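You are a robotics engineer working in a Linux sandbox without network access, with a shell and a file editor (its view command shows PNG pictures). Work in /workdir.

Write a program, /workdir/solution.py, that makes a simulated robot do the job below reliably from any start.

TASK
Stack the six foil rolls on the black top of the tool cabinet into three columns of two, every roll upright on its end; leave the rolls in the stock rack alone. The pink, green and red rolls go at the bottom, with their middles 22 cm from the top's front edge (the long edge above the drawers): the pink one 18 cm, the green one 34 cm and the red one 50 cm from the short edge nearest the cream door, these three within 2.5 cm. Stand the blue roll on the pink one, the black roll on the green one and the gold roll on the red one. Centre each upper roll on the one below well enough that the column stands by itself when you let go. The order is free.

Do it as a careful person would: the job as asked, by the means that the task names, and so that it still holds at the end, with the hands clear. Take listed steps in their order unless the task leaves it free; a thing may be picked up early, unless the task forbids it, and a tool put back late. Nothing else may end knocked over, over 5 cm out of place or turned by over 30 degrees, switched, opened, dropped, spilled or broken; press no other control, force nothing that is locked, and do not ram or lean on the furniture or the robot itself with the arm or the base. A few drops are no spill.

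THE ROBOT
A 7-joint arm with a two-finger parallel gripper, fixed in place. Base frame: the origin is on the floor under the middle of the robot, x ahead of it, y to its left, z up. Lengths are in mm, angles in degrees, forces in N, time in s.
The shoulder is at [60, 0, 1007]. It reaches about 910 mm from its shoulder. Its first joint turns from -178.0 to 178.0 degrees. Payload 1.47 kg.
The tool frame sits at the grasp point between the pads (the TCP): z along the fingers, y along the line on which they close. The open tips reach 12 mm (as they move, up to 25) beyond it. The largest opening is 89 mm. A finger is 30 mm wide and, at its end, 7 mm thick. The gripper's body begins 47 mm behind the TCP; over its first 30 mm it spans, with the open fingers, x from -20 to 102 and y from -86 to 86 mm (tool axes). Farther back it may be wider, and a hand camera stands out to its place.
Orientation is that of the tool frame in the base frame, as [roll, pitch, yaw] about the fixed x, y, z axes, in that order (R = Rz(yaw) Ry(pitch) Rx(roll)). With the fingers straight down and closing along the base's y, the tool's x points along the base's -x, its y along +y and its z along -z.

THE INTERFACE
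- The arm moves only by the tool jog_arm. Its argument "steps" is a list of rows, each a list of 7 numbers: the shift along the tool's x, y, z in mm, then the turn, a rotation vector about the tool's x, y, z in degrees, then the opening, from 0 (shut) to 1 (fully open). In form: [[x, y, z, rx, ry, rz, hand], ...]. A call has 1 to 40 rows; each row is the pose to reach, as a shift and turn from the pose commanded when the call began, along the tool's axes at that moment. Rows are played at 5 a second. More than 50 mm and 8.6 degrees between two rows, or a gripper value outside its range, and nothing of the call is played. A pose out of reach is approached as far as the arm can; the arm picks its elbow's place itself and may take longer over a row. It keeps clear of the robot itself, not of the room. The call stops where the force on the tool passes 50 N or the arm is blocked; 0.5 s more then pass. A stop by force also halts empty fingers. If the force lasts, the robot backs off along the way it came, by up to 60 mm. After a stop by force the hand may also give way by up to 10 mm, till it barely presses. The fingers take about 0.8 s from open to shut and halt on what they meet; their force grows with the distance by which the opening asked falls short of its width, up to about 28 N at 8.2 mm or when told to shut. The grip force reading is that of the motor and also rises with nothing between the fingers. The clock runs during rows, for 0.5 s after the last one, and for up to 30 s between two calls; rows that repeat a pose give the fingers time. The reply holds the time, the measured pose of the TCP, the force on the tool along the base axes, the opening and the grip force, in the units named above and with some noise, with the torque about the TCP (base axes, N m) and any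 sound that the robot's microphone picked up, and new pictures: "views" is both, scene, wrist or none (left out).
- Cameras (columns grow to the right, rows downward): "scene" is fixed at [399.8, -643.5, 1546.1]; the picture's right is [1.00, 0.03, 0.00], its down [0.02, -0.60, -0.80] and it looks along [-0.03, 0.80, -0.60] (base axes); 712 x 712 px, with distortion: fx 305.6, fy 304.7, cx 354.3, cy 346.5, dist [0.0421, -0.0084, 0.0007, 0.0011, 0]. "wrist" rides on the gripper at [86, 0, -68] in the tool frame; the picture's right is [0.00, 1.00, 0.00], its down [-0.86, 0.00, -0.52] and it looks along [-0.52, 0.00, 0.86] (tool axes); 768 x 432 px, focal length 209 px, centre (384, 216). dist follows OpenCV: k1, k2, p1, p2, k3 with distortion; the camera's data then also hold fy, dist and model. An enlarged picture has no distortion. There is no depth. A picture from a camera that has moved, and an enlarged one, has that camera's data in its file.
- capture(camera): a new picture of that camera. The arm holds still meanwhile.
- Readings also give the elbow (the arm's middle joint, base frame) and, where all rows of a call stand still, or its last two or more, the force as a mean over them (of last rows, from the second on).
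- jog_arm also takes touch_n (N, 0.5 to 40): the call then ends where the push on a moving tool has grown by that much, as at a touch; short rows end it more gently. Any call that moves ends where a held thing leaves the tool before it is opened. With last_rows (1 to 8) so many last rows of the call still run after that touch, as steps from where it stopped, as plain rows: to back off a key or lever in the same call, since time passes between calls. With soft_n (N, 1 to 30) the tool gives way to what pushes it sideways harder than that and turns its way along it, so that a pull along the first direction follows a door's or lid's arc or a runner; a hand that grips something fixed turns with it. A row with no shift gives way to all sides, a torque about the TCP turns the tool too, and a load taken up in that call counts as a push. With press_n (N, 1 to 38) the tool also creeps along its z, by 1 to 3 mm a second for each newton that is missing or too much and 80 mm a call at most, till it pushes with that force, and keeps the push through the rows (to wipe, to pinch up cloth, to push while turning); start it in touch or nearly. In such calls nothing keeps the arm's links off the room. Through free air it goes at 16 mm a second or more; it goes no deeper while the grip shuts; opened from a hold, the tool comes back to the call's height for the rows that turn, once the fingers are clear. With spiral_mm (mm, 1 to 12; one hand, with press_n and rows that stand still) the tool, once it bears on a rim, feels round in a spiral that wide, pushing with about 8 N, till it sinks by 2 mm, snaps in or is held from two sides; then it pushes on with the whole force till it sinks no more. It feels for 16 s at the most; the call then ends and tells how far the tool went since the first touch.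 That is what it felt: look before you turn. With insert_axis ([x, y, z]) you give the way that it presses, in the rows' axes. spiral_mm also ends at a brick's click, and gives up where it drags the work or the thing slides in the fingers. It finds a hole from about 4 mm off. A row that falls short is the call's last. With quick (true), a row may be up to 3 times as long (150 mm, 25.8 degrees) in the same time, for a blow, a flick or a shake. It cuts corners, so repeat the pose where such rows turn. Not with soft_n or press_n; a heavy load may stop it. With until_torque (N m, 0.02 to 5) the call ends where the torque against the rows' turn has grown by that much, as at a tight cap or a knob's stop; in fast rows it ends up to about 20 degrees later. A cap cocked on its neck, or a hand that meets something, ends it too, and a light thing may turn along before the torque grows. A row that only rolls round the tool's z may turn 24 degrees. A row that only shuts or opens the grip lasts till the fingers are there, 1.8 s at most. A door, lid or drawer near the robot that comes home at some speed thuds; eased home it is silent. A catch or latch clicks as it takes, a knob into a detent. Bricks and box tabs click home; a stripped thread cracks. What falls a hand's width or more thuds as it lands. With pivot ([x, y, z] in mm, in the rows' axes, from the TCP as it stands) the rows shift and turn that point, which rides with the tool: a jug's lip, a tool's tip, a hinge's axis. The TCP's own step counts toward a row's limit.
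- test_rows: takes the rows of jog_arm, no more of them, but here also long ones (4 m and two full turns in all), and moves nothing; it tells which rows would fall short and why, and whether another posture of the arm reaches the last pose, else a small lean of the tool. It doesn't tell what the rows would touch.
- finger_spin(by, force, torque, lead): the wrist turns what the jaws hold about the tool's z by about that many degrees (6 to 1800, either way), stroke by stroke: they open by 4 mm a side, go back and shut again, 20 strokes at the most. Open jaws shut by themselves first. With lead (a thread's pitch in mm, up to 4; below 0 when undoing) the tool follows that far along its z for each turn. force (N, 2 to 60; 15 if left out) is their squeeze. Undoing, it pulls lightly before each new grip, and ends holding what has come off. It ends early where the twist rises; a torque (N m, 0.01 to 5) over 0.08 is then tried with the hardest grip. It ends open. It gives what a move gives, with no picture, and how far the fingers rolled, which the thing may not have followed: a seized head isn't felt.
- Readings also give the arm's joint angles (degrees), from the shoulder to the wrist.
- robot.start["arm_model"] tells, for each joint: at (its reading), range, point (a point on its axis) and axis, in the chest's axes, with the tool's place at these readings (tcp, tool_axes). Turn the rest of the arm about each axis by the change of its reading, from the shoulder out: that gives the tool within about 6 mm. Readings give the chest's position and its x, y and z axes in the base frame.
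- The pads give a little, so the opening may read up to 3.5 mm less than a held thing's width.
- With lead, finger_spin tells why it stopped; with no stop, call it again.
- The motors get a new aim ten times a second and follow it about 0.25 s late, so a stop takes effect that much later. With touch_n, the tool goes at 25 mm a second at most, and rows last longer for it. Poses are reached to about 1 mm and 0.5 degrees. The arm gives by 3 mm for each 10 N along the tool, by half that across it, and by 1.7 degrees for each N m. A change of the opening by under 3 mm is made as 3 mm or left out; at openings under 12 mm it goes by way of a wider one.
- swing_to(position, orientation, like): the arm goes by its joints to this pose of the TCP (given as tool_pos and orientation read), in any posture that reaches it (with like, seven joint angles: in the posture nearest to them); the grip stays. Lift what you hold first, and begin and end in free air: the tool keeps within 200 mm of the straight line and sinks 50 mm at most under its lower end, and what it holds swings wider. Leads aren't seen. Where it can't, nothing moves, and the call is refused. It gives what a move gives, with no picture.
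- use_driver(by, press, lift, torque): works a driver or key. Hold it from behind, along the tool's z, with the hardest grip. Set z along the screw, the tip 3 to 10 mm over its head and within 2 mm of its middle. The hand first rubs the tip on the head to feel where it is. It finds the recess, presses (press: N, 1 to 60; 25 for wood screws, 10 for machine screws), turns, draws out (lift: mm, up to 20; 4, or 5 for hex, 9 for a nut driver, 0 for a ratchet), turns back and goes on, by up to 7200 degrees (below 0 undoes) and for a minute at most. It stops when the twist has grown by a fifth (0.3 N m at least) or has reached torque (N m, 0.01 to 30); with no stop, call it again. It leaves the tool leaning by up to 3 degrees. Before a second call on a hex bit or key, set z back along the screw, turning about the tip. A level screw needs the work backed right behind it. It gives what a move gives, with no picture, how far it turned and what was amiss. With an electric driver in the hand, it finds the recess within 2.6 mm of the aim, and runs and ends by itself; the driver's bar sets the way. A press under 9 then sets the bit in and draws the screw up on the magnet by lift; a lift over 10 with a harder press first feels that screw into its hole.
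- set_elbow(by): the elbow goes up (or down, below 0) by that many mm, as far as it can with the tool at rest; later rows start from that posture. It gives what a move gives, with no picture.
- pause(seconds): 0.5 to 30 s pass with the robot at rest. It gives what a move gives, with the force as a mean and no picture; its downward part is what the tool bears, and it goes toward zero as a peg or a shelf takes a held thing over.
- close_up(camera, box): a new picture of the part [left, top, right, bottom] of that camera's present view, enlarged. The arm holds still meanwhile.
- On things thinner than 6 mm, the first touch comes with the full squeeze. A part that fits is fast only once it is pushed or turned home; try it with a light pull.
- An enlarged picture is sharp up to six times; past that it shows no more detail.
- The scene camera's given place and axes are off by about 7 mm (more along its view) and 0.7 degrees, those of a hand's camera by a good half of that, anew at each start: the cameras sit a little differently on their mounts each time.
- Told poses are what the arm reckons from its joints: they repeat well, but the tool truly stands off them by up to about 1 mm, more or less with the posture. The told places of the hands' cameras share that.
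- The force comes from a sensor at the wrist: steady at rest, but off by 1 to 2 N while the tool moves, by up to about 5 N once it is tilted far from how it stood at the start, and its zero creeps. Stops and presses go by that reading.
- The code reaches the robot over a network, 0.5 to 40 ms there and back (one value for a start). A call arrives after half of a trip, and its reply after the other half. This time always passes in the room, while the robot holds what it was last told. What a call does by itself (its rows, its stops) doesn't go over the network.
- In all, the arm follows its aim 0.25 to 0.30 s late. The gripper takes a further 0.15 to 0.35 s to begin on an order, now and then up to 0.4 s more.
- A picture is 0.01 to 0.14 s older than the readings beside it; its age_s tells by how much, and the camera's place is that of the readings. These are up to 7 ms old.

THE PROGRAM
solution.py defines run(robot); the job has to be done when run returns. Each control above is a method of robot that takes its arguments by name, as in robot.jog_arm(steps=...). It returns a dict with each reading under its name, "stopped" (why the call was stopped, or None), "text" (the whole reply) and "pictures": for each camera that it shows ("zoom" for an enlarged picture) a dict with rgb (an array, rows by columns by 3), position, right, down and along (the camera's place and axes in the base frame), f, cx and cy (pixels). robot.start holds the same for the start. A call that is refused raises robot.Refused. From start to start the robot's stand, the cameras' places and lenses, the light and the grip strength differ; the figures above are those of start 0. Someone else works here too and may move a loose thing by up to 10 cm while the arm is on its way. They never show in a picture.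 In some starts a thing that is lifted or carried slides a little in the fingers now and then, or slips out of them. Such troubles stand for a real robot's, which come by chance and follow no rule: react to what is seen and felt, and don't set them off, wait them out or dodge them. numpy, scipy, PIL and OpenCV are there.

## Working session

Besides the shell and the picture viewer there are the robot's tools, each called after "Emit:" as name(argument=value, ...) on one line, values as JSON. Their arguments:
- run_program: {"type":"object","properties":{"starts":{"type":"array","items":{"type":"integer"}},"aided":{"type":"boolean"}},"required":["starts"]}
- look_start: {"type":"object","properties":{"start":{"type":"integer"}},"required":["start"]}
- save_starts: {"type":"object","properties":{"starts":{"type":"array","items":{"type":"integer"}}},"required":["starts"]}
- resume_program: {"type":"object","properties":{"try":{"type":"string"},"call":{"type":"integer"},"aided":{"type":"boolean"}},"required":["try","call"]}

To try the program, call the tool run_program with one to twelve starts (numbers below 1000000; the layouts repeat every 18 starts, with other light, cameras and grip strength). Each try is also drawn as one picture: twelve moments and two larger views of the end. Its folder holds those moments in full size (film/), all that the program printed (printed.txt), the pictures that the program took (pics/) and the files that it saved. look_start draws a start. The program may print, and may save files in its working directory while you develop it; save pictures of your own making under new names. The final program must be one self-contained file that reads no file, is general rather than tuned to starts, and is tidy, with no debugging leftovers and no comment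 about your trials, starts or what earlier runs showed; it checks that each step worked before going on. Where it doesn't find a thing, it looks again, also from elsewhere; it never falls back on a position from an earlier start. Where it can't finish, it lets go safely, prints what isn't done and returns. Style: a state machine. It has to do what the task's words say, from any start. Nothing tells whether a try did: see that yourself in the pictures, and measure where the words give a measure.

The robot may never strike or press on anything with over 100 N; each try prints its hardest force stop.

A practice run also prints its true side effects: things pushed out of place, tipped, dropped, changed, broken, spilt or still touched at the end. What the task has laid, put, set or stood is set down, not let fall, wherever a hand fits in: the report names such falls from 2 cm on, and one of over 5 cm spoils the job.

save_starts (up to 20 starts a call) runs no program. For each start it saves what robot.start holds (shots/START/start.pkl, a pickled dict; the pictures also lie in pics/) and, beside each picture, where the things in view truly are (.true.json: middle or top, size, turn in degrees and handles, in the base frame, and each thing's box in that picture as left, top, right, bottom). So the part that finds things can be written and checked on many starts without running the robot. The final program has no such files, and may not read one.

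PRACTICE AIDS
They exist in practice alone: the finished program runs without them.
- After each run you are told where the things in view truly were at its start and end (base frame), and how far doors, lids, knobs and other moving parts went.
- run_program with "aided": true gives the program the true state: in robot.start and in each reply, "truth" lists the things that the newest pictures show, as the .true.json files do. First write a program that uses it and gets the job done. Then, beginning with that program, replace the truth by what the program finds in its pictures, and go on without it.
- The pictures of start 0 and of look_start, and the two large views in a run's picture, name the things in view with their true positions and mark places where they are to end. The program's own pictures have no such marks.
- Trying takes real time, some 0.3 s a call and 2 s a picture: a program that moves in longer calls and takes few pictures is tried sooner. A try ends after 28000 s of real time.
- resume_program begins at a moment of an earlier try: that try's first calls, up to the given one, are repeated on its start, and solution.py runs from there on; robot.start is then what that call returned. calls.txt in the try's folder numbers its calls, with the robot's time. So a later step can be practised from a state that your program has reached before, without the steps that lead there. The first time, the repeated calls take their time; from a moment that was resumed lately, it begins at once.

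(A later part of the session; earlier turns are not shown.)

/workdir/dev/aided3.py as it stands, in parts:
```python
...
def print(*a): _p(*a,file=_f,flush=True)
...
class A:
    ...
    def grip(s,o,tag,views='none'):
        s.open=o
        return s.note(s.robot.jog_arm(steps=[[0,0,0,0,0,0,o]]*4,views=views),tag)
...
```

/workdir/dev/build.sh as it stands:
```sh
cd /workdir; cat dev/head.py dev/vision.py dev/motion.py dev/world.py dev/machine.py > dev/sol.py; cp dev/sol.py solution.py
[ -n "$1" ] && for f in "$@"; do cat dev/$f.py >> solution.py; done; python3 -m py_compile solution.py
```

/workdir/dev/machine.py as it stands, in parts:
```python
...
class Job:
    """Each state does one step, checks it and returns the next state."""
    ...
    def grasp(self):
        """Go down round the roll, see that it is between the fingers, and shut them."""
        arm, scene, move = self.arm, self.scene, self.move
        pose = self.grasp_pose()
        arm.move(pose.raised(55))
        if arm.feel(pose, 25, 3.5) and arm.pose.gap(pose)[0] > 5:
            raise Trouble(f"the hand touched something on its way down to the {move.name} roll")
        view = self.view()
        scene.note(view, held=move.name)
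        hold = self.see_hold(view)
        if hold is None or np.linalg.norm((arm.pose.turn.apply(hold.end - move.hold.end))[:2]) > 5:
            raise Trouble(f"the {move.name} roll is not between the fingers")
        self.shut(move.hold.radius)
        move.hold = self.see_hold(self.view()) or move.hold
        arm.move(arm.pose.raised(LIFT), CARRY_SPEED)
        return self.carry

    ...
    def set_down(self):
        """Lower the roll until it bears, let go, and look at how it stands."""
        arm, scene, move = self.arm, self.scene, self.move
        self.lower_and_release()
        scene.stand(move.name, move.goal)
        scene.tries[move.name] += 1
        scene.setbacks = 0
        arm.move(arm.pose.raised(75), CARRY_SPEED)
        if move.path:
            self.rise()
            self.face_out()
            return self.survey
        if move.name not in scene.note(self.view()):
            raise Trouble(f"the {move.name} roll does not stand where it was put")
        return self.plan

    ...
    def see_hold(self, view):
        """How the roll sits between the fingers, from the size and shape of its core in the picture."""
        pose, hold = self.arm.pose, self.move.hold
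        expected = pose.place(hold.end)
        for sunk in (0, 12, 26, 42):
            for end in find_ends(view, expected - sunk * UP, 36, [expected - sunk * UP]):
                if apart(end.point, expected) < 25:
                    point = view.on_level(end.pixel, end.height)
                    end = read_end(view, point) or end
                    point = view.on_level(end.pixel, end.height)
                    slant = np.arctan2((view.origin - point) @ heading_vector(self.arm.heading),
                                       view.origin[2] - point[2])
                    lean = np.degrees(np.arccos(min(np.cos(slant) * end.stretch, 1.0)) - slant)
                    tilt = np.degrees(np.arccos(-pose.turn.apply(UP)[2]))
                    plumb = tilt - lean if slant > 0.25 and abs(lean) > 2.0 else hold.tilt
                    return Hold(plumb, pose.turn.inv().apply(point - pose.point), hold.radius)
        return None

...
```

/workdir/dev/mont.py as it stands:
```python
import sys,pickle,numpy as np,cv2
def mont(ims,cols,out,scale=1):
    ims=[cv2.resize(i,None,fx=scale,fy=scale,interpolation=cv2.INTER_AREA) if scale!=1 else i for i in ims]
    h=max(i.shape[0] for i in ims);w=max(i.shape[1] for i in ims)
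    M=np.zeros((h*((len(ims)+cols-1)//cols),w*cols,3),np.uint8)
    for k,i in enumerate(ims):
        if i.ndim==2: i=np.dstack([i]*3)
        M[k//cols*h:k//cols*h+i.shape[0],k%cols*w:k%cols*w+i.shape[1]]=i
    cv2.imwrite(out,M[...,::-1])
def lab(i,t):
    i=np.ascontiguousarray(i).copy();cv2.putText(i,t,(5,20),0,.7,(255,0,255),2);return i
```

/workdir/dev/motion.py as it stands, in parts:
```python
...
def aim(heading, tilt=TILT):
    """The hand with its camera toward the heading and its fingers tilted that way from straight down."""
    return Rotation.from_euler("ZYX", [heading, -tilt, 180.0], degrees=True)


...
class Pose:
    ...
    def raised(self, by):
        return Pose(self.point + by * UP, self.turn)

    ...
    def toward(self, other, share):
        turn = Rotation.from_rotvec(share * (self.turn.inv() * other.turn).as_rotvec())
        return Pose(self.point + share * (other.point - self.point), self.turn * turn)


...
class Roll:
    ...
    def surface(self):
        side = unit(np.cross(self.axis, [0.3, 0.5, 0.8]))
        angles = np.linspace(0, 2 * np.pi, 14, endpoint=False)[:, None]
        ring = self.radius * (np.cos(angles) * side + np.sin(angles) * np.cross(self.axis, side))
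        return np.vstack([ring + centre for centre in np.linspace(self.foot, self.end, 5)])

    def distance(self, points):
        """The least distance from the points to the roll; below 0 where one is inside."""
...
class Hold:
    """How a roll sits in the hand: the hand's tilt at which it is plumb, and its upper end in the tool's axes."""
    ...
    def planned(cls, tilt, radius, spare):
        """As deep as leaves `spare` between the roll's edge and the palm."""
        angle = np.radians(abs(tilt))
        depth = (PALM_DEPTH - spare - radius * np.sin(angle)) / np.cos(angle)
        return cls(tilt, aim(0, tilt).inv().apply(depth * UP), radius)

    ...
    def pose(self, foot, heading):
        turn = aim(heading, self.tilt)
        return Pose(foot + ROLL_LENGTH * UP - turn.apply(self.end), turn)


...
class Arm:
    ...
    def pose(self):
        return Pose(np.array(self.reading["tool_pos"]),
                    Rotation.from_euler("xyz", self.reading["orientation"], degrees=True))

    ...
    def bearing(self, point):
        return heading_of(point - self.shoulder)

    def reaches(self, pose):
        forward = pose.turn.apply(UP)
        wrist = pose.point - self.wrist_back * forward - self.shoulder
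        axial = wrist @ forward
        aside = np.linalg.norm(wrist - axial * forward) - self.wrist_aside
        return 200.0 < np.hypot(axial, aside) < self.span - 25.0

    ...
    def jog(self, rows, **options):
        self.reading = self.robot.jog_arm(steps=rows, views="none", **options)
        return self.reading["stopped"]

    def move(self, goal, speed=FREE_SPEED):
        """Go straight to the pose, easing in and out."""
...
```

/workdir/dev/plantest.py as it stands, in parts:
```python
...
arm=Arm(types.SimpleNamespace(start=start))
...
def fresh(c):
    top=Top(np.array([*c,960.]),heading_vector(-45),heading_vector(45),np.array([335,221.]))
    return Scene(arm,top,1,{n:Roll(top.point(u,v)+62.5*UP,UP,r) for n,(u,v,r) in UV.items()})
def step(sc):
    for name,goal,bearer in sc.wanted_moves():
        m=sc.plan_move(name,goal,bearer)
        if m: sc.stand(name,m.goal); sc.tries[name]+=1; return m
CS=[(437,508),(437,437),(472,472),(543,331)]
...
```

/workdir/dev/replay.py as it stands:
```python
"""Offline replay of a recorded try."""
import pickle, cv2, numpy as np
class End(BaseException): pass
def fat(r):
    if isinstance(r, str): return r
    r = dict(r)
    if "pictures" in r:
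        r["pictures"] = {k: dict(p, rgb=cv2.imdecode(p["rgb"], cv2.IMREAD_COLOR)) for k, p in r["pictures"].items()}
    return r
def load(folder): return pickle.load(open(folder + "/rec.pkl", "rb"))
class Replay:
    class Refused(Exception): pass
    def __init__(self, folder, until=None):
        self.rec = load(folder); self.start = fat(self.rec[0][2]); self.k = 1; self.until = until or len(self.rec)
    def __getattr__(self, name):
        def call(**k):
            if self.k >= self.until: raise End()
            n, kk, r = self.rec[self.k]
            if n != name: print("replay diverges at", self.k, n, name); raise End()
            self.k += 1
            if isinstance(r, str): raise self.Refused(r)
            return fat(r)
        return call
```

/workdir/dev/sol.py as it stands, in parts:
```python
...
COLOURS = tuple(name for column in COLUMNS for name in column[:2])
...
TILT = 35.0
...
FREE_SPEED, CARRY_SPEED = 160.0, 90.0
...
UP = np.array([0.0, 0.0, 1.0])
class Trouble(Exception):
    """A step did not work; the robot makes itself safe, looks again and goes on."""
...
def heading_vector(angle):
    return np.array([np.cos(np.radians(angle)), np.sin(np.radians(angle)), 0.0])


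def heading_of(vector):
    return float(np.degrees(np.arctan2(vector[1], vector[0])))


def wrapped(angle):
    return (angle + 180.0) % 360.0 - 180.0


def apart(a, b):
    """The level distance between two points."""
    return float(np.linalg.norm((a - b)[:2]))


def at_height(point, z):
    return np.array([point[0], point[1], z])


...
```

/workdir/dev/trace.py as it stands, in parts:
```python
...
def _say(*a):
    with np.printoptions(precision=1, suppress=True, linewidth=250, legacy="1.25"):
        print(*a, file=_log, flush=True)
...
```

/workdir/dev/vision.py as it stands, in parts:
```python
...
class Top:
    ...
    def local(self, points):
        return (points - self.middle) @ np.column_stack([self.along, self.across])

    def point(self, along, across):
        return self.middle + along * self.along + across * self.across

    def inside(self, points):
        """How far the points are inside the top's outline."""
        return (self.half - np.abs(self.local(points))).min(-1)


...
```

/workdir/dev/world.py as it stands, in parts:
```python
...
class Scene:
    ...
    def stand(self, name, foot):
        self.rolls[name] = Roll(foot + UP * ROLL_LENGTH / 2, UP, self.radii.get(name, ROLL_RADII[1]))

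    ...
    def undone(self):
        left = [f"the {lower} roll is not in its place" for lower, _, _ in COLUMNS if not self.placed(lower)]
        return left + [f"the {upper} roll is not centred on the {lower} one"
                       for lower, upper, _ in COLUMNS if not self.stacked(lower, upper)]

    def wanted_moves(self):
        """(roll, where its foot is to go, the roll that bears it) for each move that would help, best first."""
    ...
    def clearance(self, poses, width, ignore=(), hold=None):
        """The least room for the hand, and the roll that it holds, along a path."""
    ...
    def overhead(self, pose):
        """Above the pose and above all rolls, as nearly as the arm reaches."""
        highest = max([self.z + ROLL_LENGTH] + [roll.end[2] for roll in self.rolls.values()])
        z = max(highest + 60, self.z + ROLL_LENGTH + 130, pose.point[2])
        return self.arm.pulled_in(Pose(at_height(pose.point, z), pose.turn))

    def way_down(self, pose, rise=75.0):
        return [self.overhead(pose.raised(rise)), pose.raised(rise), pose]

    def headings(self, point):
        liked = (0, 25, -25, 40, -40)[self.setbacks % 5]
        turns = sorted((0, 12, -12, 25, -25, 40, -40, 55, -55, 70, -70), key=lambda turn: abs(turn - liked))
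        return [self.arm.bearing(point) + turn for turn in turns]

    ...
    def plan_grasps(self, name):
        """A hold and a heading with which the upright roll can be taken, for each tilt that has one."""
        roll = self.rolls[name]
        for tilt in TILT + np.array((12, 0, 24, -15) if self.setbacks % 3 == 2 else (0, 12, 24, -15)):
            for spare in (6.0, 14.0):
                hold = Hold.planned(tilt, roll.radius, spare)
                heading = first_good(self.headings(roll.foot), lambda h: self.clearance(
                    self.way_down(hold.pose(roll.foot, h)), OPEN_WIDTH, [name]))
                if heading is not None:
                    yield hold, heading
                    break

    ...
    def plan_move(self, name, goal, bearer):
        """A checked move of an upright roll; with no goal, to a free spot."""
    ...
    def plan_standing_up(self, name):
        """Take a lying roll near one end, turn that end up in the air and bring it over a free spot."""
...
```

```bash
cd /workdir && cat > dev/sub.py <<'EOF'
def sub(p,pairs):
    p='/workdir/dev/'+p+'.py'; s=open(p).read()
    for a,b in pairs:
        assert s.count(a)==1,(p,a,s.count(a))
        s=s.replace(a,b)
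    open(p,'w').write(s)
def between(p,a,b,new):
    p='/workdir/dev/'+p+'.py'; s=open(p).read()
    i=s.index(a); j=s.index(b,i)
    open(p,'w').write(s[:i]+new+s[j:])
EOF
PYTHONPATH=dev python3 - <<'EOF'
from sub import *
sub('world',[
('''    def way_down(self, pose, rise=75.0):
        return [self.overhead(pose.raised(rise)), pose.raised(rise), pose]
''','''    def way_down(self, pose):
        """From overhead by way of a pose right above it to the pose."""
        near = pose.raised(75 if self.arm.reaches(pose.raised(75)) else 50)
        return [self.overhead(near), near, pose]
'''),
("turns = sorted((0, 12, -12, 25, -25, 40, -40, 55, -55, 70, -70), key","turns = sorted(range(-80, 81, 10), key"),
("liked = (0, 25, -25, 40, -40)","liked = (0, 20, -20, 40, -40)"),
("        for tilt in TILT + np.array((12, 0, 24, -15) if self.setbacks % 3 == 2 else (0, 12, 24, -15)):\n            for spare in (6.0, 14.0):",
 "        for tilt in TILT + np.array([*((12, 0) if self.setbacks % 3 == 2 else (0, 12)), -7, -15, 24]):\n            for spare in (6.0, 13.0, 20.0):"),
])
sub('machine',[
("        arm.move(arm.pose.raised(75), CARRY_SPEED)\n","        arm.move(scene.way_down(arm.pose)[1], CARRY_SPEED)\n"),
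("arm.move(pose.raised(55))","arm.move(pose.raised(50))"),
("plumb = tilt - lean if slant > 0.25 and abs(lean) > 2.0 else hold.tilt","slid = expected[2] - point[2] > 2.0\n                    plumb = tilt - lean if slid and slant > 0.25 and abs(lean) > 1.5 else hold.tilt"),
])
EOF
sh dev/build.sh trace
(OMP_NUM_THREADS=1 timeout 570 python3 dev/plantest.py 0 400 > /tmp/p1.txt &  OMP_NUM_THREADS=1 timeout 570 python3 dev/plantest.py 400 800 > /tmp/p2.txt; wait); cat /tmp/p1.txt /tmp/p2.txt | cut -c1-200
```

```text
fails 0 [(np.int64(6), 327), (np.int64(7), 73)] worst cpu 0.8
453 stage 4 gold [-218.  -34.] ['blue'] gap 7
635 stage 4 gold [-217.  -26.] ['blue'] gap 3
fails 2 [(np.int64(5), 2), (np.int64(6), 325), (np.int64(7), 73)] worst cpu 2.6
```

```bash
cd /workdir && grep -n "68" -B6 -A8 dev/aided3.py | cut -c1-170; cat > dev/drop.py <<'EOF'


# practice only: the roll is let go in mid-carry, as if it had slipped out
_rng = np.random.default_rng(int(_t.time() * 1000) % 2**31)
_plan = {"roll": _rng.choice(COLOURS if _rng.random() < .3 else ["blue", "black", "gold"]), "leg": None, "done": False}
_carry = Job.carry
def _carry2(self):
    if self.move.name != _plan["roll"] or _plan["done"]:
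        return _carry(self)
    arm, move0 = self.arm, self.arm.move
    upper = self.move.bearer is not None
    n = [0]
    def move(goal, speed=FREE_SPEED):
        n[0] += 1
        high = goal.point[2] > self.scene.z + 200
        if not _plan["done"] and (not upper or high and _rng.random() < .6 or apart(goal.point, self.move.goal) < 30):
            _plan["done"] = True
            here = arm.pose; share = _rng.uniform(.3, .9)
            rows = arm.rows([here.toward(goal, share * (k + 1) / 8) for k in range(8)])
            for r in rows[5:]: r[6] = min(1.0, (arm.width + 12) / 89)
            arm.jog(rows + [rows[-1]] * 2)
            arm.grip(0.0)
            _say("hook: dropped", self.move.name, arm.pose.point, arm.width)
            raise Trouble("the roll has left the tool")
        move0(goal, speed)
    arm.move = move
    try:
        return _carry(self)
    finally:
        arm.move = move0
_carry2.__name__ = "carry"
Job.carry = _carry2
EOF
sh dev/build.sh trace drop
```

```text
62-        a.go(t-[0,0,70],R,n+' palm',step=2,touch_n=2,hold=0,views='wrist');print(t)
63-        a.go(t+[0,0,150],R,'over')
64-    for n,g in (('black',top+80*v),('green',top+200*u+100*v),('red',top-180*u+90*v)):
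65-        t=c(n);R=ori(bearing(t))
66-        a.go(t+[0,0,150],R,'over');a.go(t-[0,0,25],R,'down');a.grip(0,'shut');a.go(t+[0,0,130],R,'up')
67-        a.go(g+[0,0,250],ori(bearing(g)),'carry')
68:        a.go(g+[0,0,105],ori(bearing(g),68),'tip');a.grip(1,'drop');a.go(g+[0,0,260],ori(bearing(g),45),'up',views='wrist')
69-        for k in range(3):
70-            a.note(robot.pause(seconds=1.5));a.note(robot.capture(camera='wrist'),n+' lying');print(a.truth[n])
71-    for du in (0,-170,170):
72-        p=top-200*v+du*u+[0,0,390];a.go(p,ori(bearing(p)),'lying overview',views='wrist')
73-    print(a.truth)
```

Emit:
run_program(starts=[120,121,122,123,124], aided=true)

```text
start 120: the program ran to its end; ended at 304 s after 206 calls; force stops 0; side effects: none; picture: runs/011_start120/film.png
truly, at the start (base frame, mm): pink foil roll middle [502.0, 177.0, 1022.0], turned 45.0 degrees; tool cabinet top top [437.0, 437.0, 960.0], turned -45.0 degrees; blue foil roll middle [615.0, 219.0, 1022.0], turned 45.0 degrees; green foil roll middle [382.0, 283.0, 1022.0], turned 45.0 degrees; black foil roll middle [283.0, 382.0, 1022.0], turned 45.0 degrees; red foil roll middle [177.0, 502.0, 1022.0], turned 45.0 degrees; gold foil roll middle [219.0, 615.0, 1022.0], turned 45.0 degrees
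truly, at the end (base frame, mm): pink foil roll middle [547.0, 318.0, 1022.0], turned 56.0 degrees; blue foil roll middle [547.0, 319.0, 1147.0], turned 40.0 degrees; green foil roll middle [434.0, 432.0, 1022.0], turned 53.0 degrees; black foil roll middle [434.0, 432.0, 1147.0], turned 107.0 degrees; red foil roll middle [321.0, 546.0, 1022.0], turned 32.0 degrees; gold foil roll middle [322.0, 546.0, 1147.0], turned 54.0 degrees
truly, parts that move: top tool cabinet drawer slides from 0 (shut) to 375 (open) mm: 0 at the start, 0 to 0 on the way, 0 at the end
Trouble in carry: the roll has left the tool
The black roll lies on its side.
Done: the three columns stand, and the hand is clear.

start 121: the program ran to its end; ended at 310 s after 204 calls; force stops 0; side effects: none; picture: runs/011_start121/film.png
truly, at the start (base frame, mm): pink foil roll middle [537.0, 212.0, 1022.0], turned 45.0 degrees; tool cabinet top top [472.0, 472.0, 960.0], turned -45.0 degrees; blue foil roll middle [651.0, 254.0, 1022.0], turned 45.0 degrees; green foil roll middle [417.0, 318.0, 1022.0], turned 45.0 degrees; black foil roll middle [318.0, 417.0, 1022.0], turned 45.0 degrees; red foil roll middle [212.0, 537.0, 1022.0], turned 45.0 degrees; gold foil roll middle [255.0, 650.0, 1022.0], turned 45.0 degrees
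truly, at the end (base frame, mm): pink foil roll middle [583.0, 355.0, 1022.0], turned 52.0 degrees; blue foil roll middle [584.0, 356.0, 1147.0], turned -115.0 degrees; green foil roll middle [470.0, 466.0, 1022.0], turned 52.0 degrees; black foil roll middle [471.0, 466.0, 1147.0], turned 34.0 degrees; red foil roll middle [357.0, 579.0, 1022.0], turned 33.0 degrees; gold foil roll middle [358.0, 580.0, 1147.0], turned 54.0 degrees
truly, parts that move: top tool cabinet drawer slides from 0 (shut) to 375 (open) mm: 0 at the start, 0 to 0 on the way, 0 at the end; second tool cabinet drawer slides from 0 (shut) to 375 (open) mm: 0 at the start, 0 to 0 on the way, 0 at the end; third tool cabinet drawer slides from 0 (shut) to 375 (open) mm: 0 at the start, 0 to 0 on the way, 0 at the end
Trouble in carry: the roll has left the tool
The blue roll lies on its side.
Done: the three columns stand, and the hand is clear.

start 122: the program ran to its end; ended at 312 s after 211 calls; force stops 0; side effects: none; picture: runs/011_start122/film.png
truly, at the start (base frame, mm): pink foil roll middle [608.0, 71.0, 1022.0], turned 45.0 degrees; tool cabinet top top [543.0, 331.0, 960.0], turned -45.0 degrees; blue foil roll middle [721.0, 113.0, 1022.0], turned 45.0 degrees; green foil roll middle [488.0, 177.0, 1022.0], turned 45.0 degrees; black foil roll middle [389.0, 276.0, 1022.0], turned 45.0 degrees; red foil roll middle [283.0, 396.0, 1022.0], turned 45.0 degrees; gold foil roll middle [325.0, 509.0, 1022.0], turned 45.0 degrees
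truly, at the end (base frame, mm): pink foil roll middle [653.0, 213.0, 1022.0], turned 58.0 degrees; blue foil roll middle [654.0, 214.0, 1147.0], turned 25.0 degrees; green foil roll middle [540.0, 327.0, 1022.0], turned 57.0 degrees; black foil roll middle [541.0, 327.0, 1147.0], turned 39.0 degrees; red foil roll middle [434.0, 436.0, 1022.0], turned 35.0 degrees; gold foil roll middle [435.0, 437.0, 1147.0], turned -167.0 degrees
truly, parts that move: top tool cabinet drawer slides from 0 (shut) to 375 (open) mm: 0 at the start, 0 to 0 on the way, 0 at the end
Trouble in carry: the roll has left the tool
The gold roll lies on its side.
Done: the three columns stand, and the hand is clear.

start 123: the program ran to its end; ended at 272 s after 196 calls; force stops 0; side effects: stock foil was dropped, not set down; picture: runs/011_start123/film.png
truly, at the start (base frame, mm): pink foil roll middle [537.0, 212.0, 1022.0], turned 45.0 degrees; tool cabinet top top [472.0, 472.0, 960.0], turned -45.0 degrees; blue foil roll middle [651.0, 255.0, 1022.0], turned 45.0 degrees; green foil roll middle [417.0, 318.0, 1022.0], turned 45.0 degrees; black foil roll middle [318.0, 417.0, 1022.0], turned 45.0 degrees; red foil roll middle [212.0, 537.0, 1022.0], turned 45.0 degrees; gold foil roll middle [255.0, 651.0, 1022.0], turned 45.0 degrees
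truly, at the end (base frame, mm): pink foil roll middle [585.0, 352.0, 1022.0], turned 54.0 degrees; tool cabinet top top [472.0, 472.0, 960.0], turned -45.0 degrees; blue foil roll middle [586.0, 353.0, 1147.0], turned 36.0 degrees; green foil roll middle [471.0, 465.0, 1022.0], turned 51.0 degrees; black foil roll middle [473.0, 466.0, 1147.0], turned 34.0 degrees; red foil roll middle [358.0, 579.0, 1022.0], turned 48.0 degrees; gold foil roll middle [349.0, 708.0, 986.0], turned -103.0 degrees
truly, parts that move: top tool cabinet drawer slides from 0 (shut) to 375 (open) mm: 0 at the start, 0 to 0 on the way, 0 at the end; second tool cabinet drawer slides from 0 (shut) to 375 (open) mm: 0 at the start, 0 to 0 on the way, 0 at the end; third tool cabinet drawer slides from 0 (shut) to 375 (open) mm: 0 at the start, 0 to 0 on the way, 0 at the end
Trouble in carry: the roll has left the tool
The gold roll lies on its side.
The gold roll lies on its side.
Stopped, since no move is left that the arm can make. Not done: the gold roll is not centred on the red one.

start 124: the program ran to its end; ended at 302 s after 199 calls; force stops 0; side effects: none; picture: runs/011_start124/film.png
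truly, at the start (base frame, mm): pink foil roll middle [608.0, 71.0, 1022.0], turned 45.0 degrees; tool cabinet top top [543.0, 331.0, 960.0], turned -45.0 degrees; blue foil roll middle [721.0, 113.0, 1022.0], turned 45.0 degrees; green foil roll middle [488.0, 177.0, 1022.0], turned 45.0 degrees; black foil roll middle [389.0, 276.0, 1022.0], turned 45.0 degrees; red foil roll middle [283.0, 396.0, 1022.0], turned 45.0 degrees; gold foil roll middle [325.0, 509.0, 1022.0], turned 45.0 degrees; top tool cabinet drawer middle [473.0, 261.0, 872.0], slid to 0.0 (shut 0.0, open 375.0)
truly, at the end (base frame, mm): pink foil roll middle [653.0, 212.0, 1022.0], turned 57.0 degrees; blue foil roll middle [654.0, 212.0, 1147.0], turned 25.0 degrees; green foil roll middle [540.0, 326.0, 1022.0], turned 56.0 degrees; black foil roll middle [541.0, 326.0, 1147.0], turned 49.0 degrees; red foil roll middle [428.0, 439.0, 1022.0], turned 35.0 degrees; gold foil roll middle [429.0, 439.0, 1147.0], turned 42.0 degrees
truly, parts that move: top tool cabinet drawer slides from 0 (shut) to 375 (open) mm: 0 at the start, 0 to 0 on the way, 0 at the end
Trouble in carry: the roll has left the tool
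The black roll lies on its side.
Done: the three columns stand, and the hand is clear.
```

```bash
cd /workdir && for s in 120 123; do grep -A14 hook runs/011_start$s/trace.txt | grep -v "^    \[" | cut -c1-170; done; python3 dev/events.py 011 | cut -c1-400; cat > /tmp/t13.py <<'EOF'
import sys,glob; sys.path.insert(0,'/workdir/dev')
from replay import *
from mont import *
d=sys.argv[1]; rec=load(d)
import re
L=[l for l in open(d+'/trace.txt') if l.startswith('#')]
i=[k for k,l in enumerate(L) if 'approach_lying' in l][0]
for l in L[i:i+3]: print(l[:100].strip())
a,b=int(L[i-1].split()[0][1:]),int(L[min(i+2,len(L)-1)].split()[0][1:])
for k in range(a,b+4):
    n,_,r=rec[k]
    if 'tool_pos' in r: print(k,n,r['tool_pos'],r['orientation'],r['joint angles'],r['gripper_width'],np.round(r['force'],1),[(t['centre'],t['tilt']) for t in r.get('truth') or [] if t['name'].startswith(sys.argv[2])])
EOF
python3 /tmp/t13.py runs/011_start120 black
```

```text
hook: dropped black [ 283.   382.7 1173. ] 0.0
  !! Trouble('the roll has left the tool')
#98 carry 135.8 cpu 0.4 [ 283.   382.7 1173. ] w 0.0 black tilt 35.0 depth 32.3 [ 17.8  -1.  -26.9] h 0 [ 434.5  432.2 1085.5]
#100 recover 139.1 cpu 0.0 [ 282.7  382.7 1215.2] w 88.9 black tilt 35.0 depth 32.3 [ 17.8  -1.  -26.9] h 0 [ 434.5  432.2 1085.5]
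#108 survey 150.8 cpu 4.8 [ 409.5  407.7 1349.7] w 88.9
#108 plan 150.8 cpu 0.0 [ 409.5  407.7 1349.7] w 88.9
#111 approach_lying 155.8 cpu 1.4 [ 312.8  399.3 1215.5] w 88.9 black tilt -45.0 depth 27.3 [-22.2   0.  -16.5] h 0 [294.  403.7 960.5]
#120 stand_up 182.4 cpu 0.0 [ 296.5  399.9 1088. ] w 50.8 black tilt -45.0 depth 27.3 [-22.2   0.  -16.5] h -119 [294.  403.7 960.5]
#127 set_down 196.9 cpu 0.0 [ 303.9  302.6 1310.9] w 88.9 black tilt -45.0 depth 27.3 [-22.2   0.  -16.5] h -56 [294.  403.7 960.5]
#129 survey 200.5 cpu 0.7 [ 303.3  302.3 1350.2] w 88.9
#129 plan 200.5 cpu 0.0 [ 303.3  302.3 1350.2] w 88.9 black tilt 35.0 depth 32.5 [ 18.7   0.  -26.7] h 0 [ 434.9  432.8 1085.5]
#133 approach 205.9 cpu 1.4 [ 293.1  406.1 1127.7] w 88.9 black tilt 35.0 depth 32.5 [ 18.7   0.  -26.7] h -0 [ 434.9  432.8 1085.5]
#139 grasp 214.3 cpu 0.5 [ 292.8  405.8 1083.3] w 50.4 black tilt 35.0 depth 31.8 [ 18.6  -0.7 -25.8] h 0 [ 434.9  432.8 1085.5]
hook: dropped gold [ 254.8  650.3 1142.9] 0.0
  !! Trouble('the roll has left the tool')
#126 carry 169.7 cpu 0.3 [ 254.8  650.3 1142.9] w 0.0 gold tilt 35.0 depth 30.3 [ 17.3   0.8 -24.9] h -20 [ 359.9  578.4 1085.7]
#129 recover 174.6 cpu 0.0 [ 246.9  622.4 1270.4] w 88.8 gold tilt 35.0 depth 30.3 [ 17.3   0.8 -24.9] h -20 [ 359.9  578.4 1085.7]
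     note#130 red [ 359.9  578.4 1023.2] -> [ 382.3  563.3 1023.2] true [ 381.  563. 1022.]
#137 survey 187.0 cpu 4.3 [ 433.9  428.6 1350.6] w 88.8
#137 plan 187.0 cpu 0.0 [ 433.9  428.6 1350.6] w 88.8
#139 approach_lying 192.1 cpu 1.1 [ 308.4  610.7 1270.6] w 88.8
#139 plan 192.1 cpu 0.0 [ 308.4  610.7 1270.6] w 88.8
#141 approach_lying 194.3 cpu 1.1 [ 310.9  608.3 1271.3] w 88.8
#141 plan 194.3 cpu 0.0 [ 310.9  608.3 1271.3] w 88.8 red tilt 35.0 depth 28.9 [ 16.6   0.  -23.6] h 0 [358.4 578.  960.7]
#145 approach 199.7 cpu 0.7 [ 382.   562.4 1131.8] w 88.8 red tilt 35.0 depth 28.9 [ 16.6   0.  -23.6] h -10 [358.4 578.  960.7]
#151 grasp 207.7 cpu 0.4 [ 381.9  562.9 1086.8] w 60.3 red tilt 35.0 depth 28.3 [ 15.6   0.7 -23.6] h -10 [358.4 578.  960.7]
#156 carry 212.6 cpu 0.8 [ 358.2  579.5 1087.5] w 60.3 red tilt 35.0 depth 28.3 [ 15.2   0.6 -23.9] h 20 [358.4 578.  960.7]
011_start120 F 4 #117 black slid 22 tilt 131; #118 black slid 9 tilt 179; #136 black slid -4 tilt 180
011_start121 F 4 #95 black slid 5 tilt 3; #145 blue foil roll moved [ -4. -14.   0.]; #166 blue slid 21 tilt 49; #167 blue slid 8 tilt 1
011_start122 F 5 #126 red foil roll moved [ 7. -3.  0.]; #127 gold foil roll moved [-5. -2.  0.]; #148 gold slid 20 tilt 48; #149 gold slid 7 tilt 0
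011_start123 F 5 #124 red foil roll moved [ 22. -16.   0.]; #125 gold foil roll moved [ 8. 33.  0.]
011_start124 F 4 #115 black slid 35 tilt 180; #133 black slid -9 tilt 180
#111 approach_lying 155.8 cpu 1.4 [ 312.8  399.3 1215.5] w 88.9 black tilt -45.0 depth 27.3 [-22.2
#120 stand_up 182.4 cpu 0.0 [ 296.5  399.9 1088. ] w 50.8 black tilt -45.0 depth 27.3 [-22.2   0.  -
#127 set_down 196.9 cpu 0.0 [ 303.9  302.6 1310.9] w 88.9 black tilt -45.0 depth 27.3 [-22.2   0.  -
108 jog_arm [312.8, 399.3, 1215.5] [179.9, -35.0, 57.7] [47.4, -24.7, 7.7, 114.2, 5.4, 55.4, -3.9] 88.9 [ 0.4  0.  -0.2] [([350.0, 452.0, 985.0], 90)]
111 jog_arm [324.6, 426.6, 1215.5] [-179.7, -44.9, 45.9] [40.8, -25.3, 16.5, 119.8, -2.5, 40.5, 13.9] 88.9 [0.7 0.  0. ] [([350.0, 452.0, 985.0], 90)]
112 jog_arm [324.3, 426.9, 1063.6] [179.7, -45.0, 46.3] [36.4, -22.9, 22.3, 142.2, -6.9, 15.3, 20.3] 88.9 [ 0.4 -0.1 -0.2] [([350.0, 452.0, 985.0], 90)]
113 jog_arm [325.3, 426.5, 990.7] [179.7, -45.0, 46.3] [23.0, -17.2, 34.5, 148.7, -15.4, 1.6, 29.3] 88.9 [ 0.2  0.1 -0.5] [([350.0, 452.0, 985.0], 90)]
114 jog_arm [325.3, 426.4, 990.7] [179.8, -45.0, 46.2] [23.0, -17.2, 34.6, 148.7, -15.4, 1.7, 29.3] 50.8 [ 0.4 -0.1 -0.2] [([350.0, 453.0, 985.0], 90)]
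115 jog_arm [324.8, 427.1, 1090.6] [179.7, -44.9, 46.2] [37.8, -24.2, 20.8, 138.8, -5.2, 20.1, 18.4] 50.8 [ 0.3 -0.2 -2.2] [([350.0, 453.0, 1085.0], 90)]
116 jog_arm [296.2, 400.3, 1090.0] [-179.4, -45.0, 46.0] [42.1, -32.3, 18.4, 145.1, -1.9, 21.8, 16.9] 50.8 [ 0.6  0.  -2. ] [([321.0, 427.0, 1085.0], 90)]
117 jog_arm [296.2, 400.2, 1090.2] [-156.6, -0.2, -6.8] [36.5, -19.7, 15.8, 122.9, 20.2, 57.1, 50.9] 50.8 [ 0.4 -0.2 -2.2] [([319.0, 409.0, 1063.0], 131)]
118 jog_arm [296.0, 400.3, 1090.4] [179.8, 45.1, -60.5] [31.7, -13.3, 7.6, 121.3, 49.6, 71.2, 83.1] 50.8 [ 0.1  0.1 -2.5] [([292.0, 405.0, 1054.0], 179)]
119 jog_arm [296.5, 399.9, 1088.0] [179.9, 45.1, -60.1] [31.7, -13.0, 7.6, 121.3, 49.5, 71.3, 82.5] 50.8 [ 0.3  0.  -2.3] [([293.0, 405.0, 1052.0], 179)]
120 jog_arm [295.3, 399.9, 1072.9] [179.8, 45.1, -60.1] [31.8, -12.8, 7.8, 123.4, 50.2, 69.5, 80.9] 50.8 [ 0.5  0.4 -2.2] [([292.0, 405.0, 1037.0], 179)]
121 jog_arm [296.3, 400.9, 1058.5] [180.0, 45.1, -60.0] [31.9, -12.1, 8.1, 124.8, 50.9, 67.9, 79.3] 50.4 [0.3 0.2 0. ] [([293.0, 406.0, 1023.0], 180)]
122 jog_arm [296.3, 400.9, 1058.5] [-180.0, 45.1, -60.5] [31.9, -12.4, 8.2, 125.1, 51.0, 67.5, 79.6] 88.9 [ 0.4  0.2 -0.1] []
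123 jog_arm [295.9, 400.0, 1134.2] [-179.7, 45.0, -60.0] [30.9, -14.0, 7.5, 115.5, 48.0, 76.0, 87.2] 88.9 [ 0.4  0.1 -0.5] []
124 jog_arm [295.4, 400.1, 1215.4] [-179.7, 45.0, -60.0] [30.3, -12.5, 6.8, 101.9, 46.2, 85.1, 95.3] 88.9 [ 0.3  0.1 -0.4] []
125 jog_arm [295.6, 400.2, 1309.8] [-179.7, 45.0, -60.0] [29.8, -5.9, 6.3, 80.4, 45.6, 96.2, 105.3] 88.9 [ 0.6  0.  -0.4] []
126 jog_arm [303.9, 302.6, 1310.9] [-158.1, 4.5, -3.0] [30.6, -13.6, 5.6, 77.8, 21.5, 103.8, 47.4] 88.9 [ 0.7  0.1 -0.3] []
127 jog_arm [303.3, 302.3, 1350.2] [-179.7, -35.0, 51.0] [40.3, -28.2, 5.7, 92.2, 5.9, 80.9, -4.1] 88.9 [ 0.6  0.  -0.3] []
129 jog_arm [293.4, 406.7, 1215.2] [-180.0, -35.1, 60.5] [43.9, -26.0, 11.9, 114.9, 9.1, 55.7, -6.9] 88.9 [ 0.4 -0.3 -0.4] []
```

View /workdir/runs/011_start123/film.png

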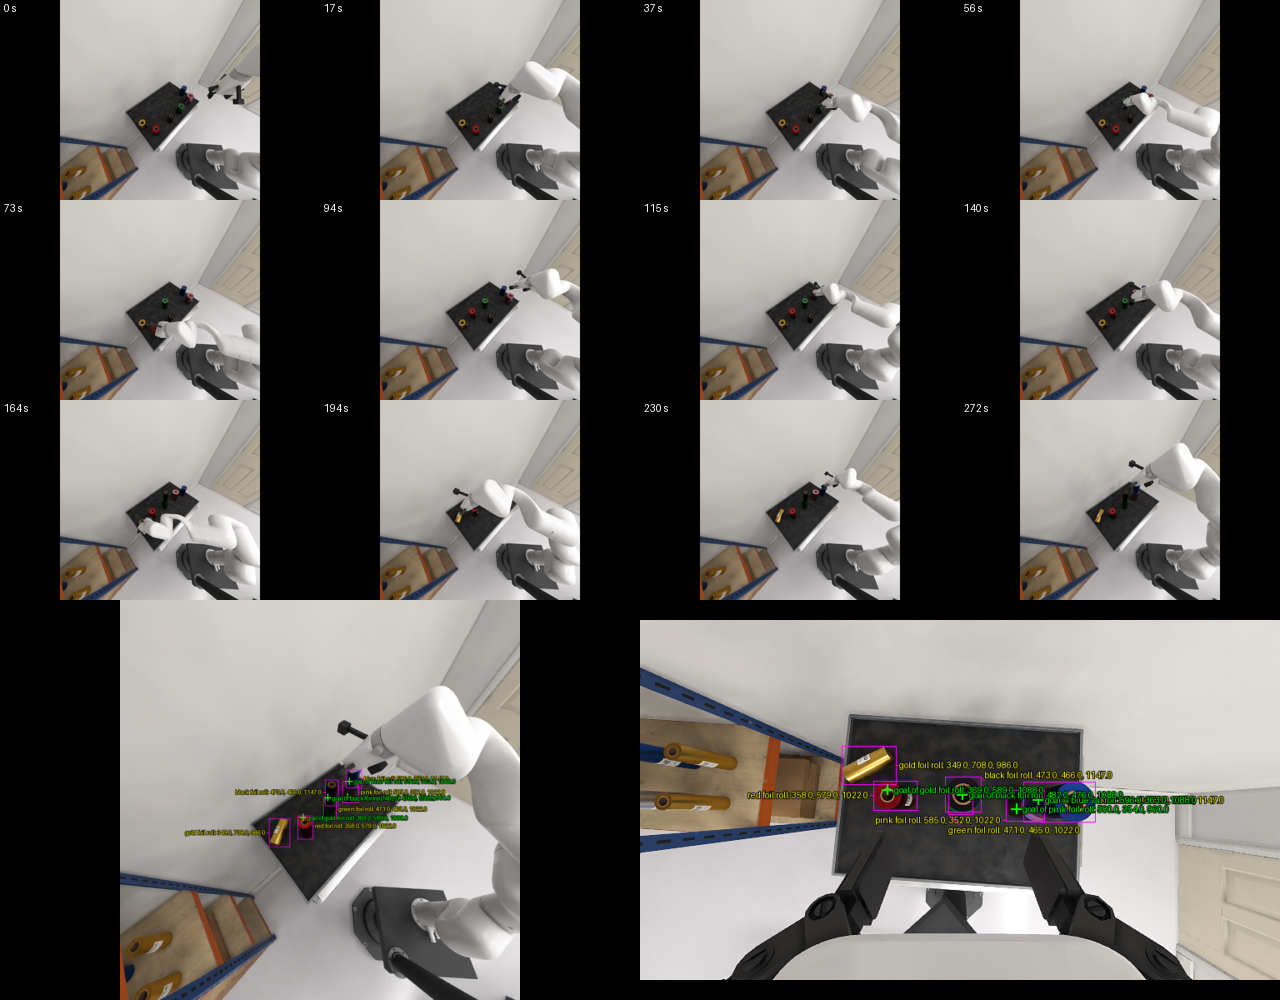

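```bash
cd /workdir && cat > dev/lyingtest.py <<'EOF'
import sys; sys.path.insert(0,'/workdir/dev')
from plantest import *
arm.can_follow=lambda poses: True
def case(seed):
    rng=np.random.default_rng(seed); sc=fresh(CS[seed%4]); stage=rng.choice(6,p=[.1,.1,.1,.23,.23,.24])
    for _ in range(stage): step(sc)
    name,goal,bearer=sc.wanted_moves()[0]; r=sc.rolls[name].radius; foot=sc.rolls[name].foot
    while True:
        p=foot+rng.uniform(0,1)**2*(at_height(goal,960)-foot); phi=rng.uniform(0,360)
        roll=Roll(p+rng.uniform(50,150)*heading_vector(phi)+r*UP,heading_vector(phi+rng.normal(0,25)),r)
        if sc.top.inside(roll.surface()).min()>6 and all(o.distance(roll.surface())>2 for n,o in sc.rolls.items() if n!=name): break
    sc.rolls[name]=roll
    return sc,name,stage
if __name__=='__main__':
    fails=0;worst=0;counts=Counter()
    for seed in range(int(sys.argv[1]),int(sys.argv[2])):
        sc,name,stage=case(seed); roll=sc.rolls[name]; seq=[]
        for k in range(20):
            t=time.time(); m=None
            for n,goal,bearer in sc.wanted_moves():
                m=sc.plan_move(n,goal,bearer) if sc.rolls[n].upright else sc.plan_standing_up(n)
                if m: sc.stand(n,m.goal); sc.tries[n]+=1; seq.append(n); break
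            worst=max(worst,time.time()-t)
            if not m: break
        counts[int(len(seq)+stage)]+=1
        if sc.undone():
            fails+=1
            print(seed,name,sc.top.local(roll.middle),'r %.0f off %.0f gap %.0f'%(apart(roll.middle,arm.shoulder),abs((heading_of(roll.axis)-arm.bearing(roll.middle)+90)%180-90),min(o.distance(roll.surface()) for n,o in sc.rolls.items() if n!=name)),len(seq),end=' | ')
    print('\nfails',fails,sorted(counts.items()),'worst cpu %.1f'%worst)
EOF
cat > /tmp/lt.sh <<'EOF'
cd /workdir; (OMP_NUM_THREADS=1 timeout 570 python3 dev/lyingtest.py 0 60 > /tmp/p1.txt &  OMP_NUM_THREADS=1 timeout 570 python3 dev/lyingtest.py 60 120 > /tmp/p2.txt; wait); cat /tmp/p1.txt /tmp/p2.txt | cut -c1-1500
EOF
time sh /tmp/lt.sh
```

```text
0 gold [-245.   18.] r 727 off 71 gap 22 1 | 1 black [-24. 124.] r 703 off 24 gap 34 2 | 2 pink [171. -17.] r 622 off 42 gap 26 2 | 4 blue [140.  96.] r 723 off 6 gap 6 0 | 7 gold [-98.  85.] r 661 off 55 gap 12 1 | 9 blue [213. -60.] r 543 off 33 gap 13 0 | 10 blue [201. 124.] r 766 off 8 gap 39 0 | 12 pink [141.  43.] r 670 off 68 gap 52 2 | 13 blue [262. -42.] r 577 off 58 gap 6 0 | 14 blue [255. 107.] r 762 off 41 gap 71 0 | 16 gold [-241.   59.] r 762 off 8 gap 7 1 | 21 blue [266. -71.] r 552 off 53 gap 22 0 | 23 gold [-232.   42.] r 630 off 1 gap 3 1 | 27 gold [-266.   57.] r 652 off 6 gap 30 1 | 29 green [  21. -111.] r 465 off 19 gap 20 4 | 30 pink [119. -20.] r 610 off 83 gap 26 2 | 37 gold [-186.   95.] r 708 off 15 gap 9 1 | 38 black [-57. -57.] r 576 off 25 gap 18 2 | 40 gold [-246.  -59.] r 660 off 72 gap 2 1 | 41 blue [208. 118.] r 713 off 19 gap 33 0 | 42 blue [263. -91.] r 577 off 71 gap 37 0 | 43 gold [-198.   78.] r 660 off 85 gap 28 1 | 46 blue [ 240. -154.] r 511 off 81 gap 66 0 | 47 gold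 [-263.  -48.] r 550 off 71 gap 12 1 | 52 gold [-272.  -61.] r 672 off 63 gap 28 1 | 53 green [-104.  -36.] r 560 off 31 gap 22 2 | 56 gold [-211.   64.] r 754 off 57 gap 24 1 | 59 gold [-194.   75.] r 656 off 34 gap 9 1 | 
fails 28 [(2, 1), (4, 4), (5, 23), (7, 32)] worst cpu 1.1
61 black [103.  94.] r 673 off 19 gap 34 2 | 62 gold [-224.  -42.] r 641 off 22 gap 14 1 | 63 gold [-206.   84.] r 667 off 48 gap 4 1 | 66 blue [259.  89.] r 746 off 20 gap 46 0 | 67 black [82. 23.] r 628 off 6 gap 21 2 | 72 blue [242.  20.] r 663 off 16 gap 21 0 | 76 blue [ 207. -121.] r 518 off 60 gap 21 0 | 77 blue [239.  70.] r 674 off 0 gap 7 0 | 80 gold [-222.   65.] r 759 off 86 gap 36 1 | 82 blue [111. 112.] r 740 off 24 gap 30 0 | 86 gold [-236.   -1.] r 683 off 13 gap 18 1 | 87 gold [-235.   79.] r 667 off 11 gap 23 1 | 88 pink [205. -58.] r 579 off 66 gap 7 2 | 89 gold [-87. -76.] r 516 off 55 gap 2 1 | 90 black [-76. -14.] r 622 off 7 gap 20 2 | 91 pink [55. 45.] r 642 off 57 gap 10 2 | 92 gold [-74. -63.] r 587 off 39 gap 10 1 | 93 blue [88. 77.] r 654 off 89 gap 19 0 | 96 gold [-261. -104.] r 631 off 72 gap 46 1 | 97 gold [-135.  119.] r 717 off 37 gap 32 1 | 98 blue [252.  27.] r 685 off 65 gap 25 0 | 99 black [ 26. -70.] r 523 off 33 gap 9 2 | 102 red [-218.  -46.] r 635 off 37 gap 8 3 | 104 blue [270. -86.] r 568 off 51 gap 33 0 | 105 gold [-144.   93.] r 694 off 32 gap 6 1 | 107 gold [-246.  115.] r 704 off 33 gap 69 1 | 108 blue [236.  66.] r 706 off 26 gap 29 0 | 109 gold [-292.   72.] r 729 off 23 gap 72 1 | 110 blue [229. 102.] r 750 off 41 gap 48 0 | 114 gold [-251.   72.] r 756 off 17 gap 31 1 | 118 blue [230. 112.] r 761 off 6 gap 34 0 | 
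fails 31 [(4, 3), (5, 28), (7, 29)] worst cpu 1.4
real	0m17.187s
user	0m31.958s
sys	0m0.829s
```

```bash
cd /workdir && cat > /tmp/t14.py <<'EOF'
import sys; sys.path.insert(0,'/workdir/dev')
from lyingtest import *
def grasps(sc,name,ignore,skews,tilts,leans):
    roll=sc.rolls[name]; bearing=arm.bearing(roll.middle)
    for skew,lean,sign,tilt in product(skews,leans,(1,-1),tilts):
        axis=sign*roll.axis; heading=heading_of(axis)
        if abs(wrapped(heading+skew-bearing))>125: continue
        hold=Hold.planned(tilt-90,roll.radius,10.0)
        turn=Rotation.from_rotvec(lean*heading_vector(heading+skew),degrees=True)*aim(heading+skew,tilt)
        for rise in (4,9,14):
            g=Pose(roll.middle-axis*62.5+hold.depth*axis+rise*UP,turn)
            if sc.clearance(sc.way_down(g),89,ignore)>5: return True
    return False
res=Counter()
for seed in range(120):
    sc,name,stage=case(seed)
    for tag,ig in (('all',[name]),('none',list(sc.rolls))):
        a=grasps(sc,name,ig,(0,),(45,35,55),(0,15,-15,30,-30)); res[tag,'base']+=a
        b=a or grasps(sc,name,ig,(0,),(25,15,65),(0,15,-15,30,-30)); res[tag,'tilts']+=b
        c=b or grasps(sc,name,ig,(20,-20),(45,35,55,25,15,65),(0,15,-15,30,-30)); res[tag,'skew']+=c
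        if tag=='none' and not c: roll=sc.rolls[name]; print(seed,sc.top.local(roll.middle),'r %.0f off %.0f'%(apart(roll.middle,arm.shoulder),abs((heading_of(roll.axis)-arm.bearing(roll.middle)+90)%180-90)))
print(res)
EOF
time python3 /tmp/t14.py
```

```text
80 [-222.   65.] r 759 off 86
Counter({('none', 'skew'): 119, ('none', 'tilts'): 118, ('none', 'base'): 112, ('all', 'skew'): 83, ('all', 'tilts'): 72, ('all', 'base'): 60})
real	0m39.570s
user	0m37.548s
sys	0m2.199s
```

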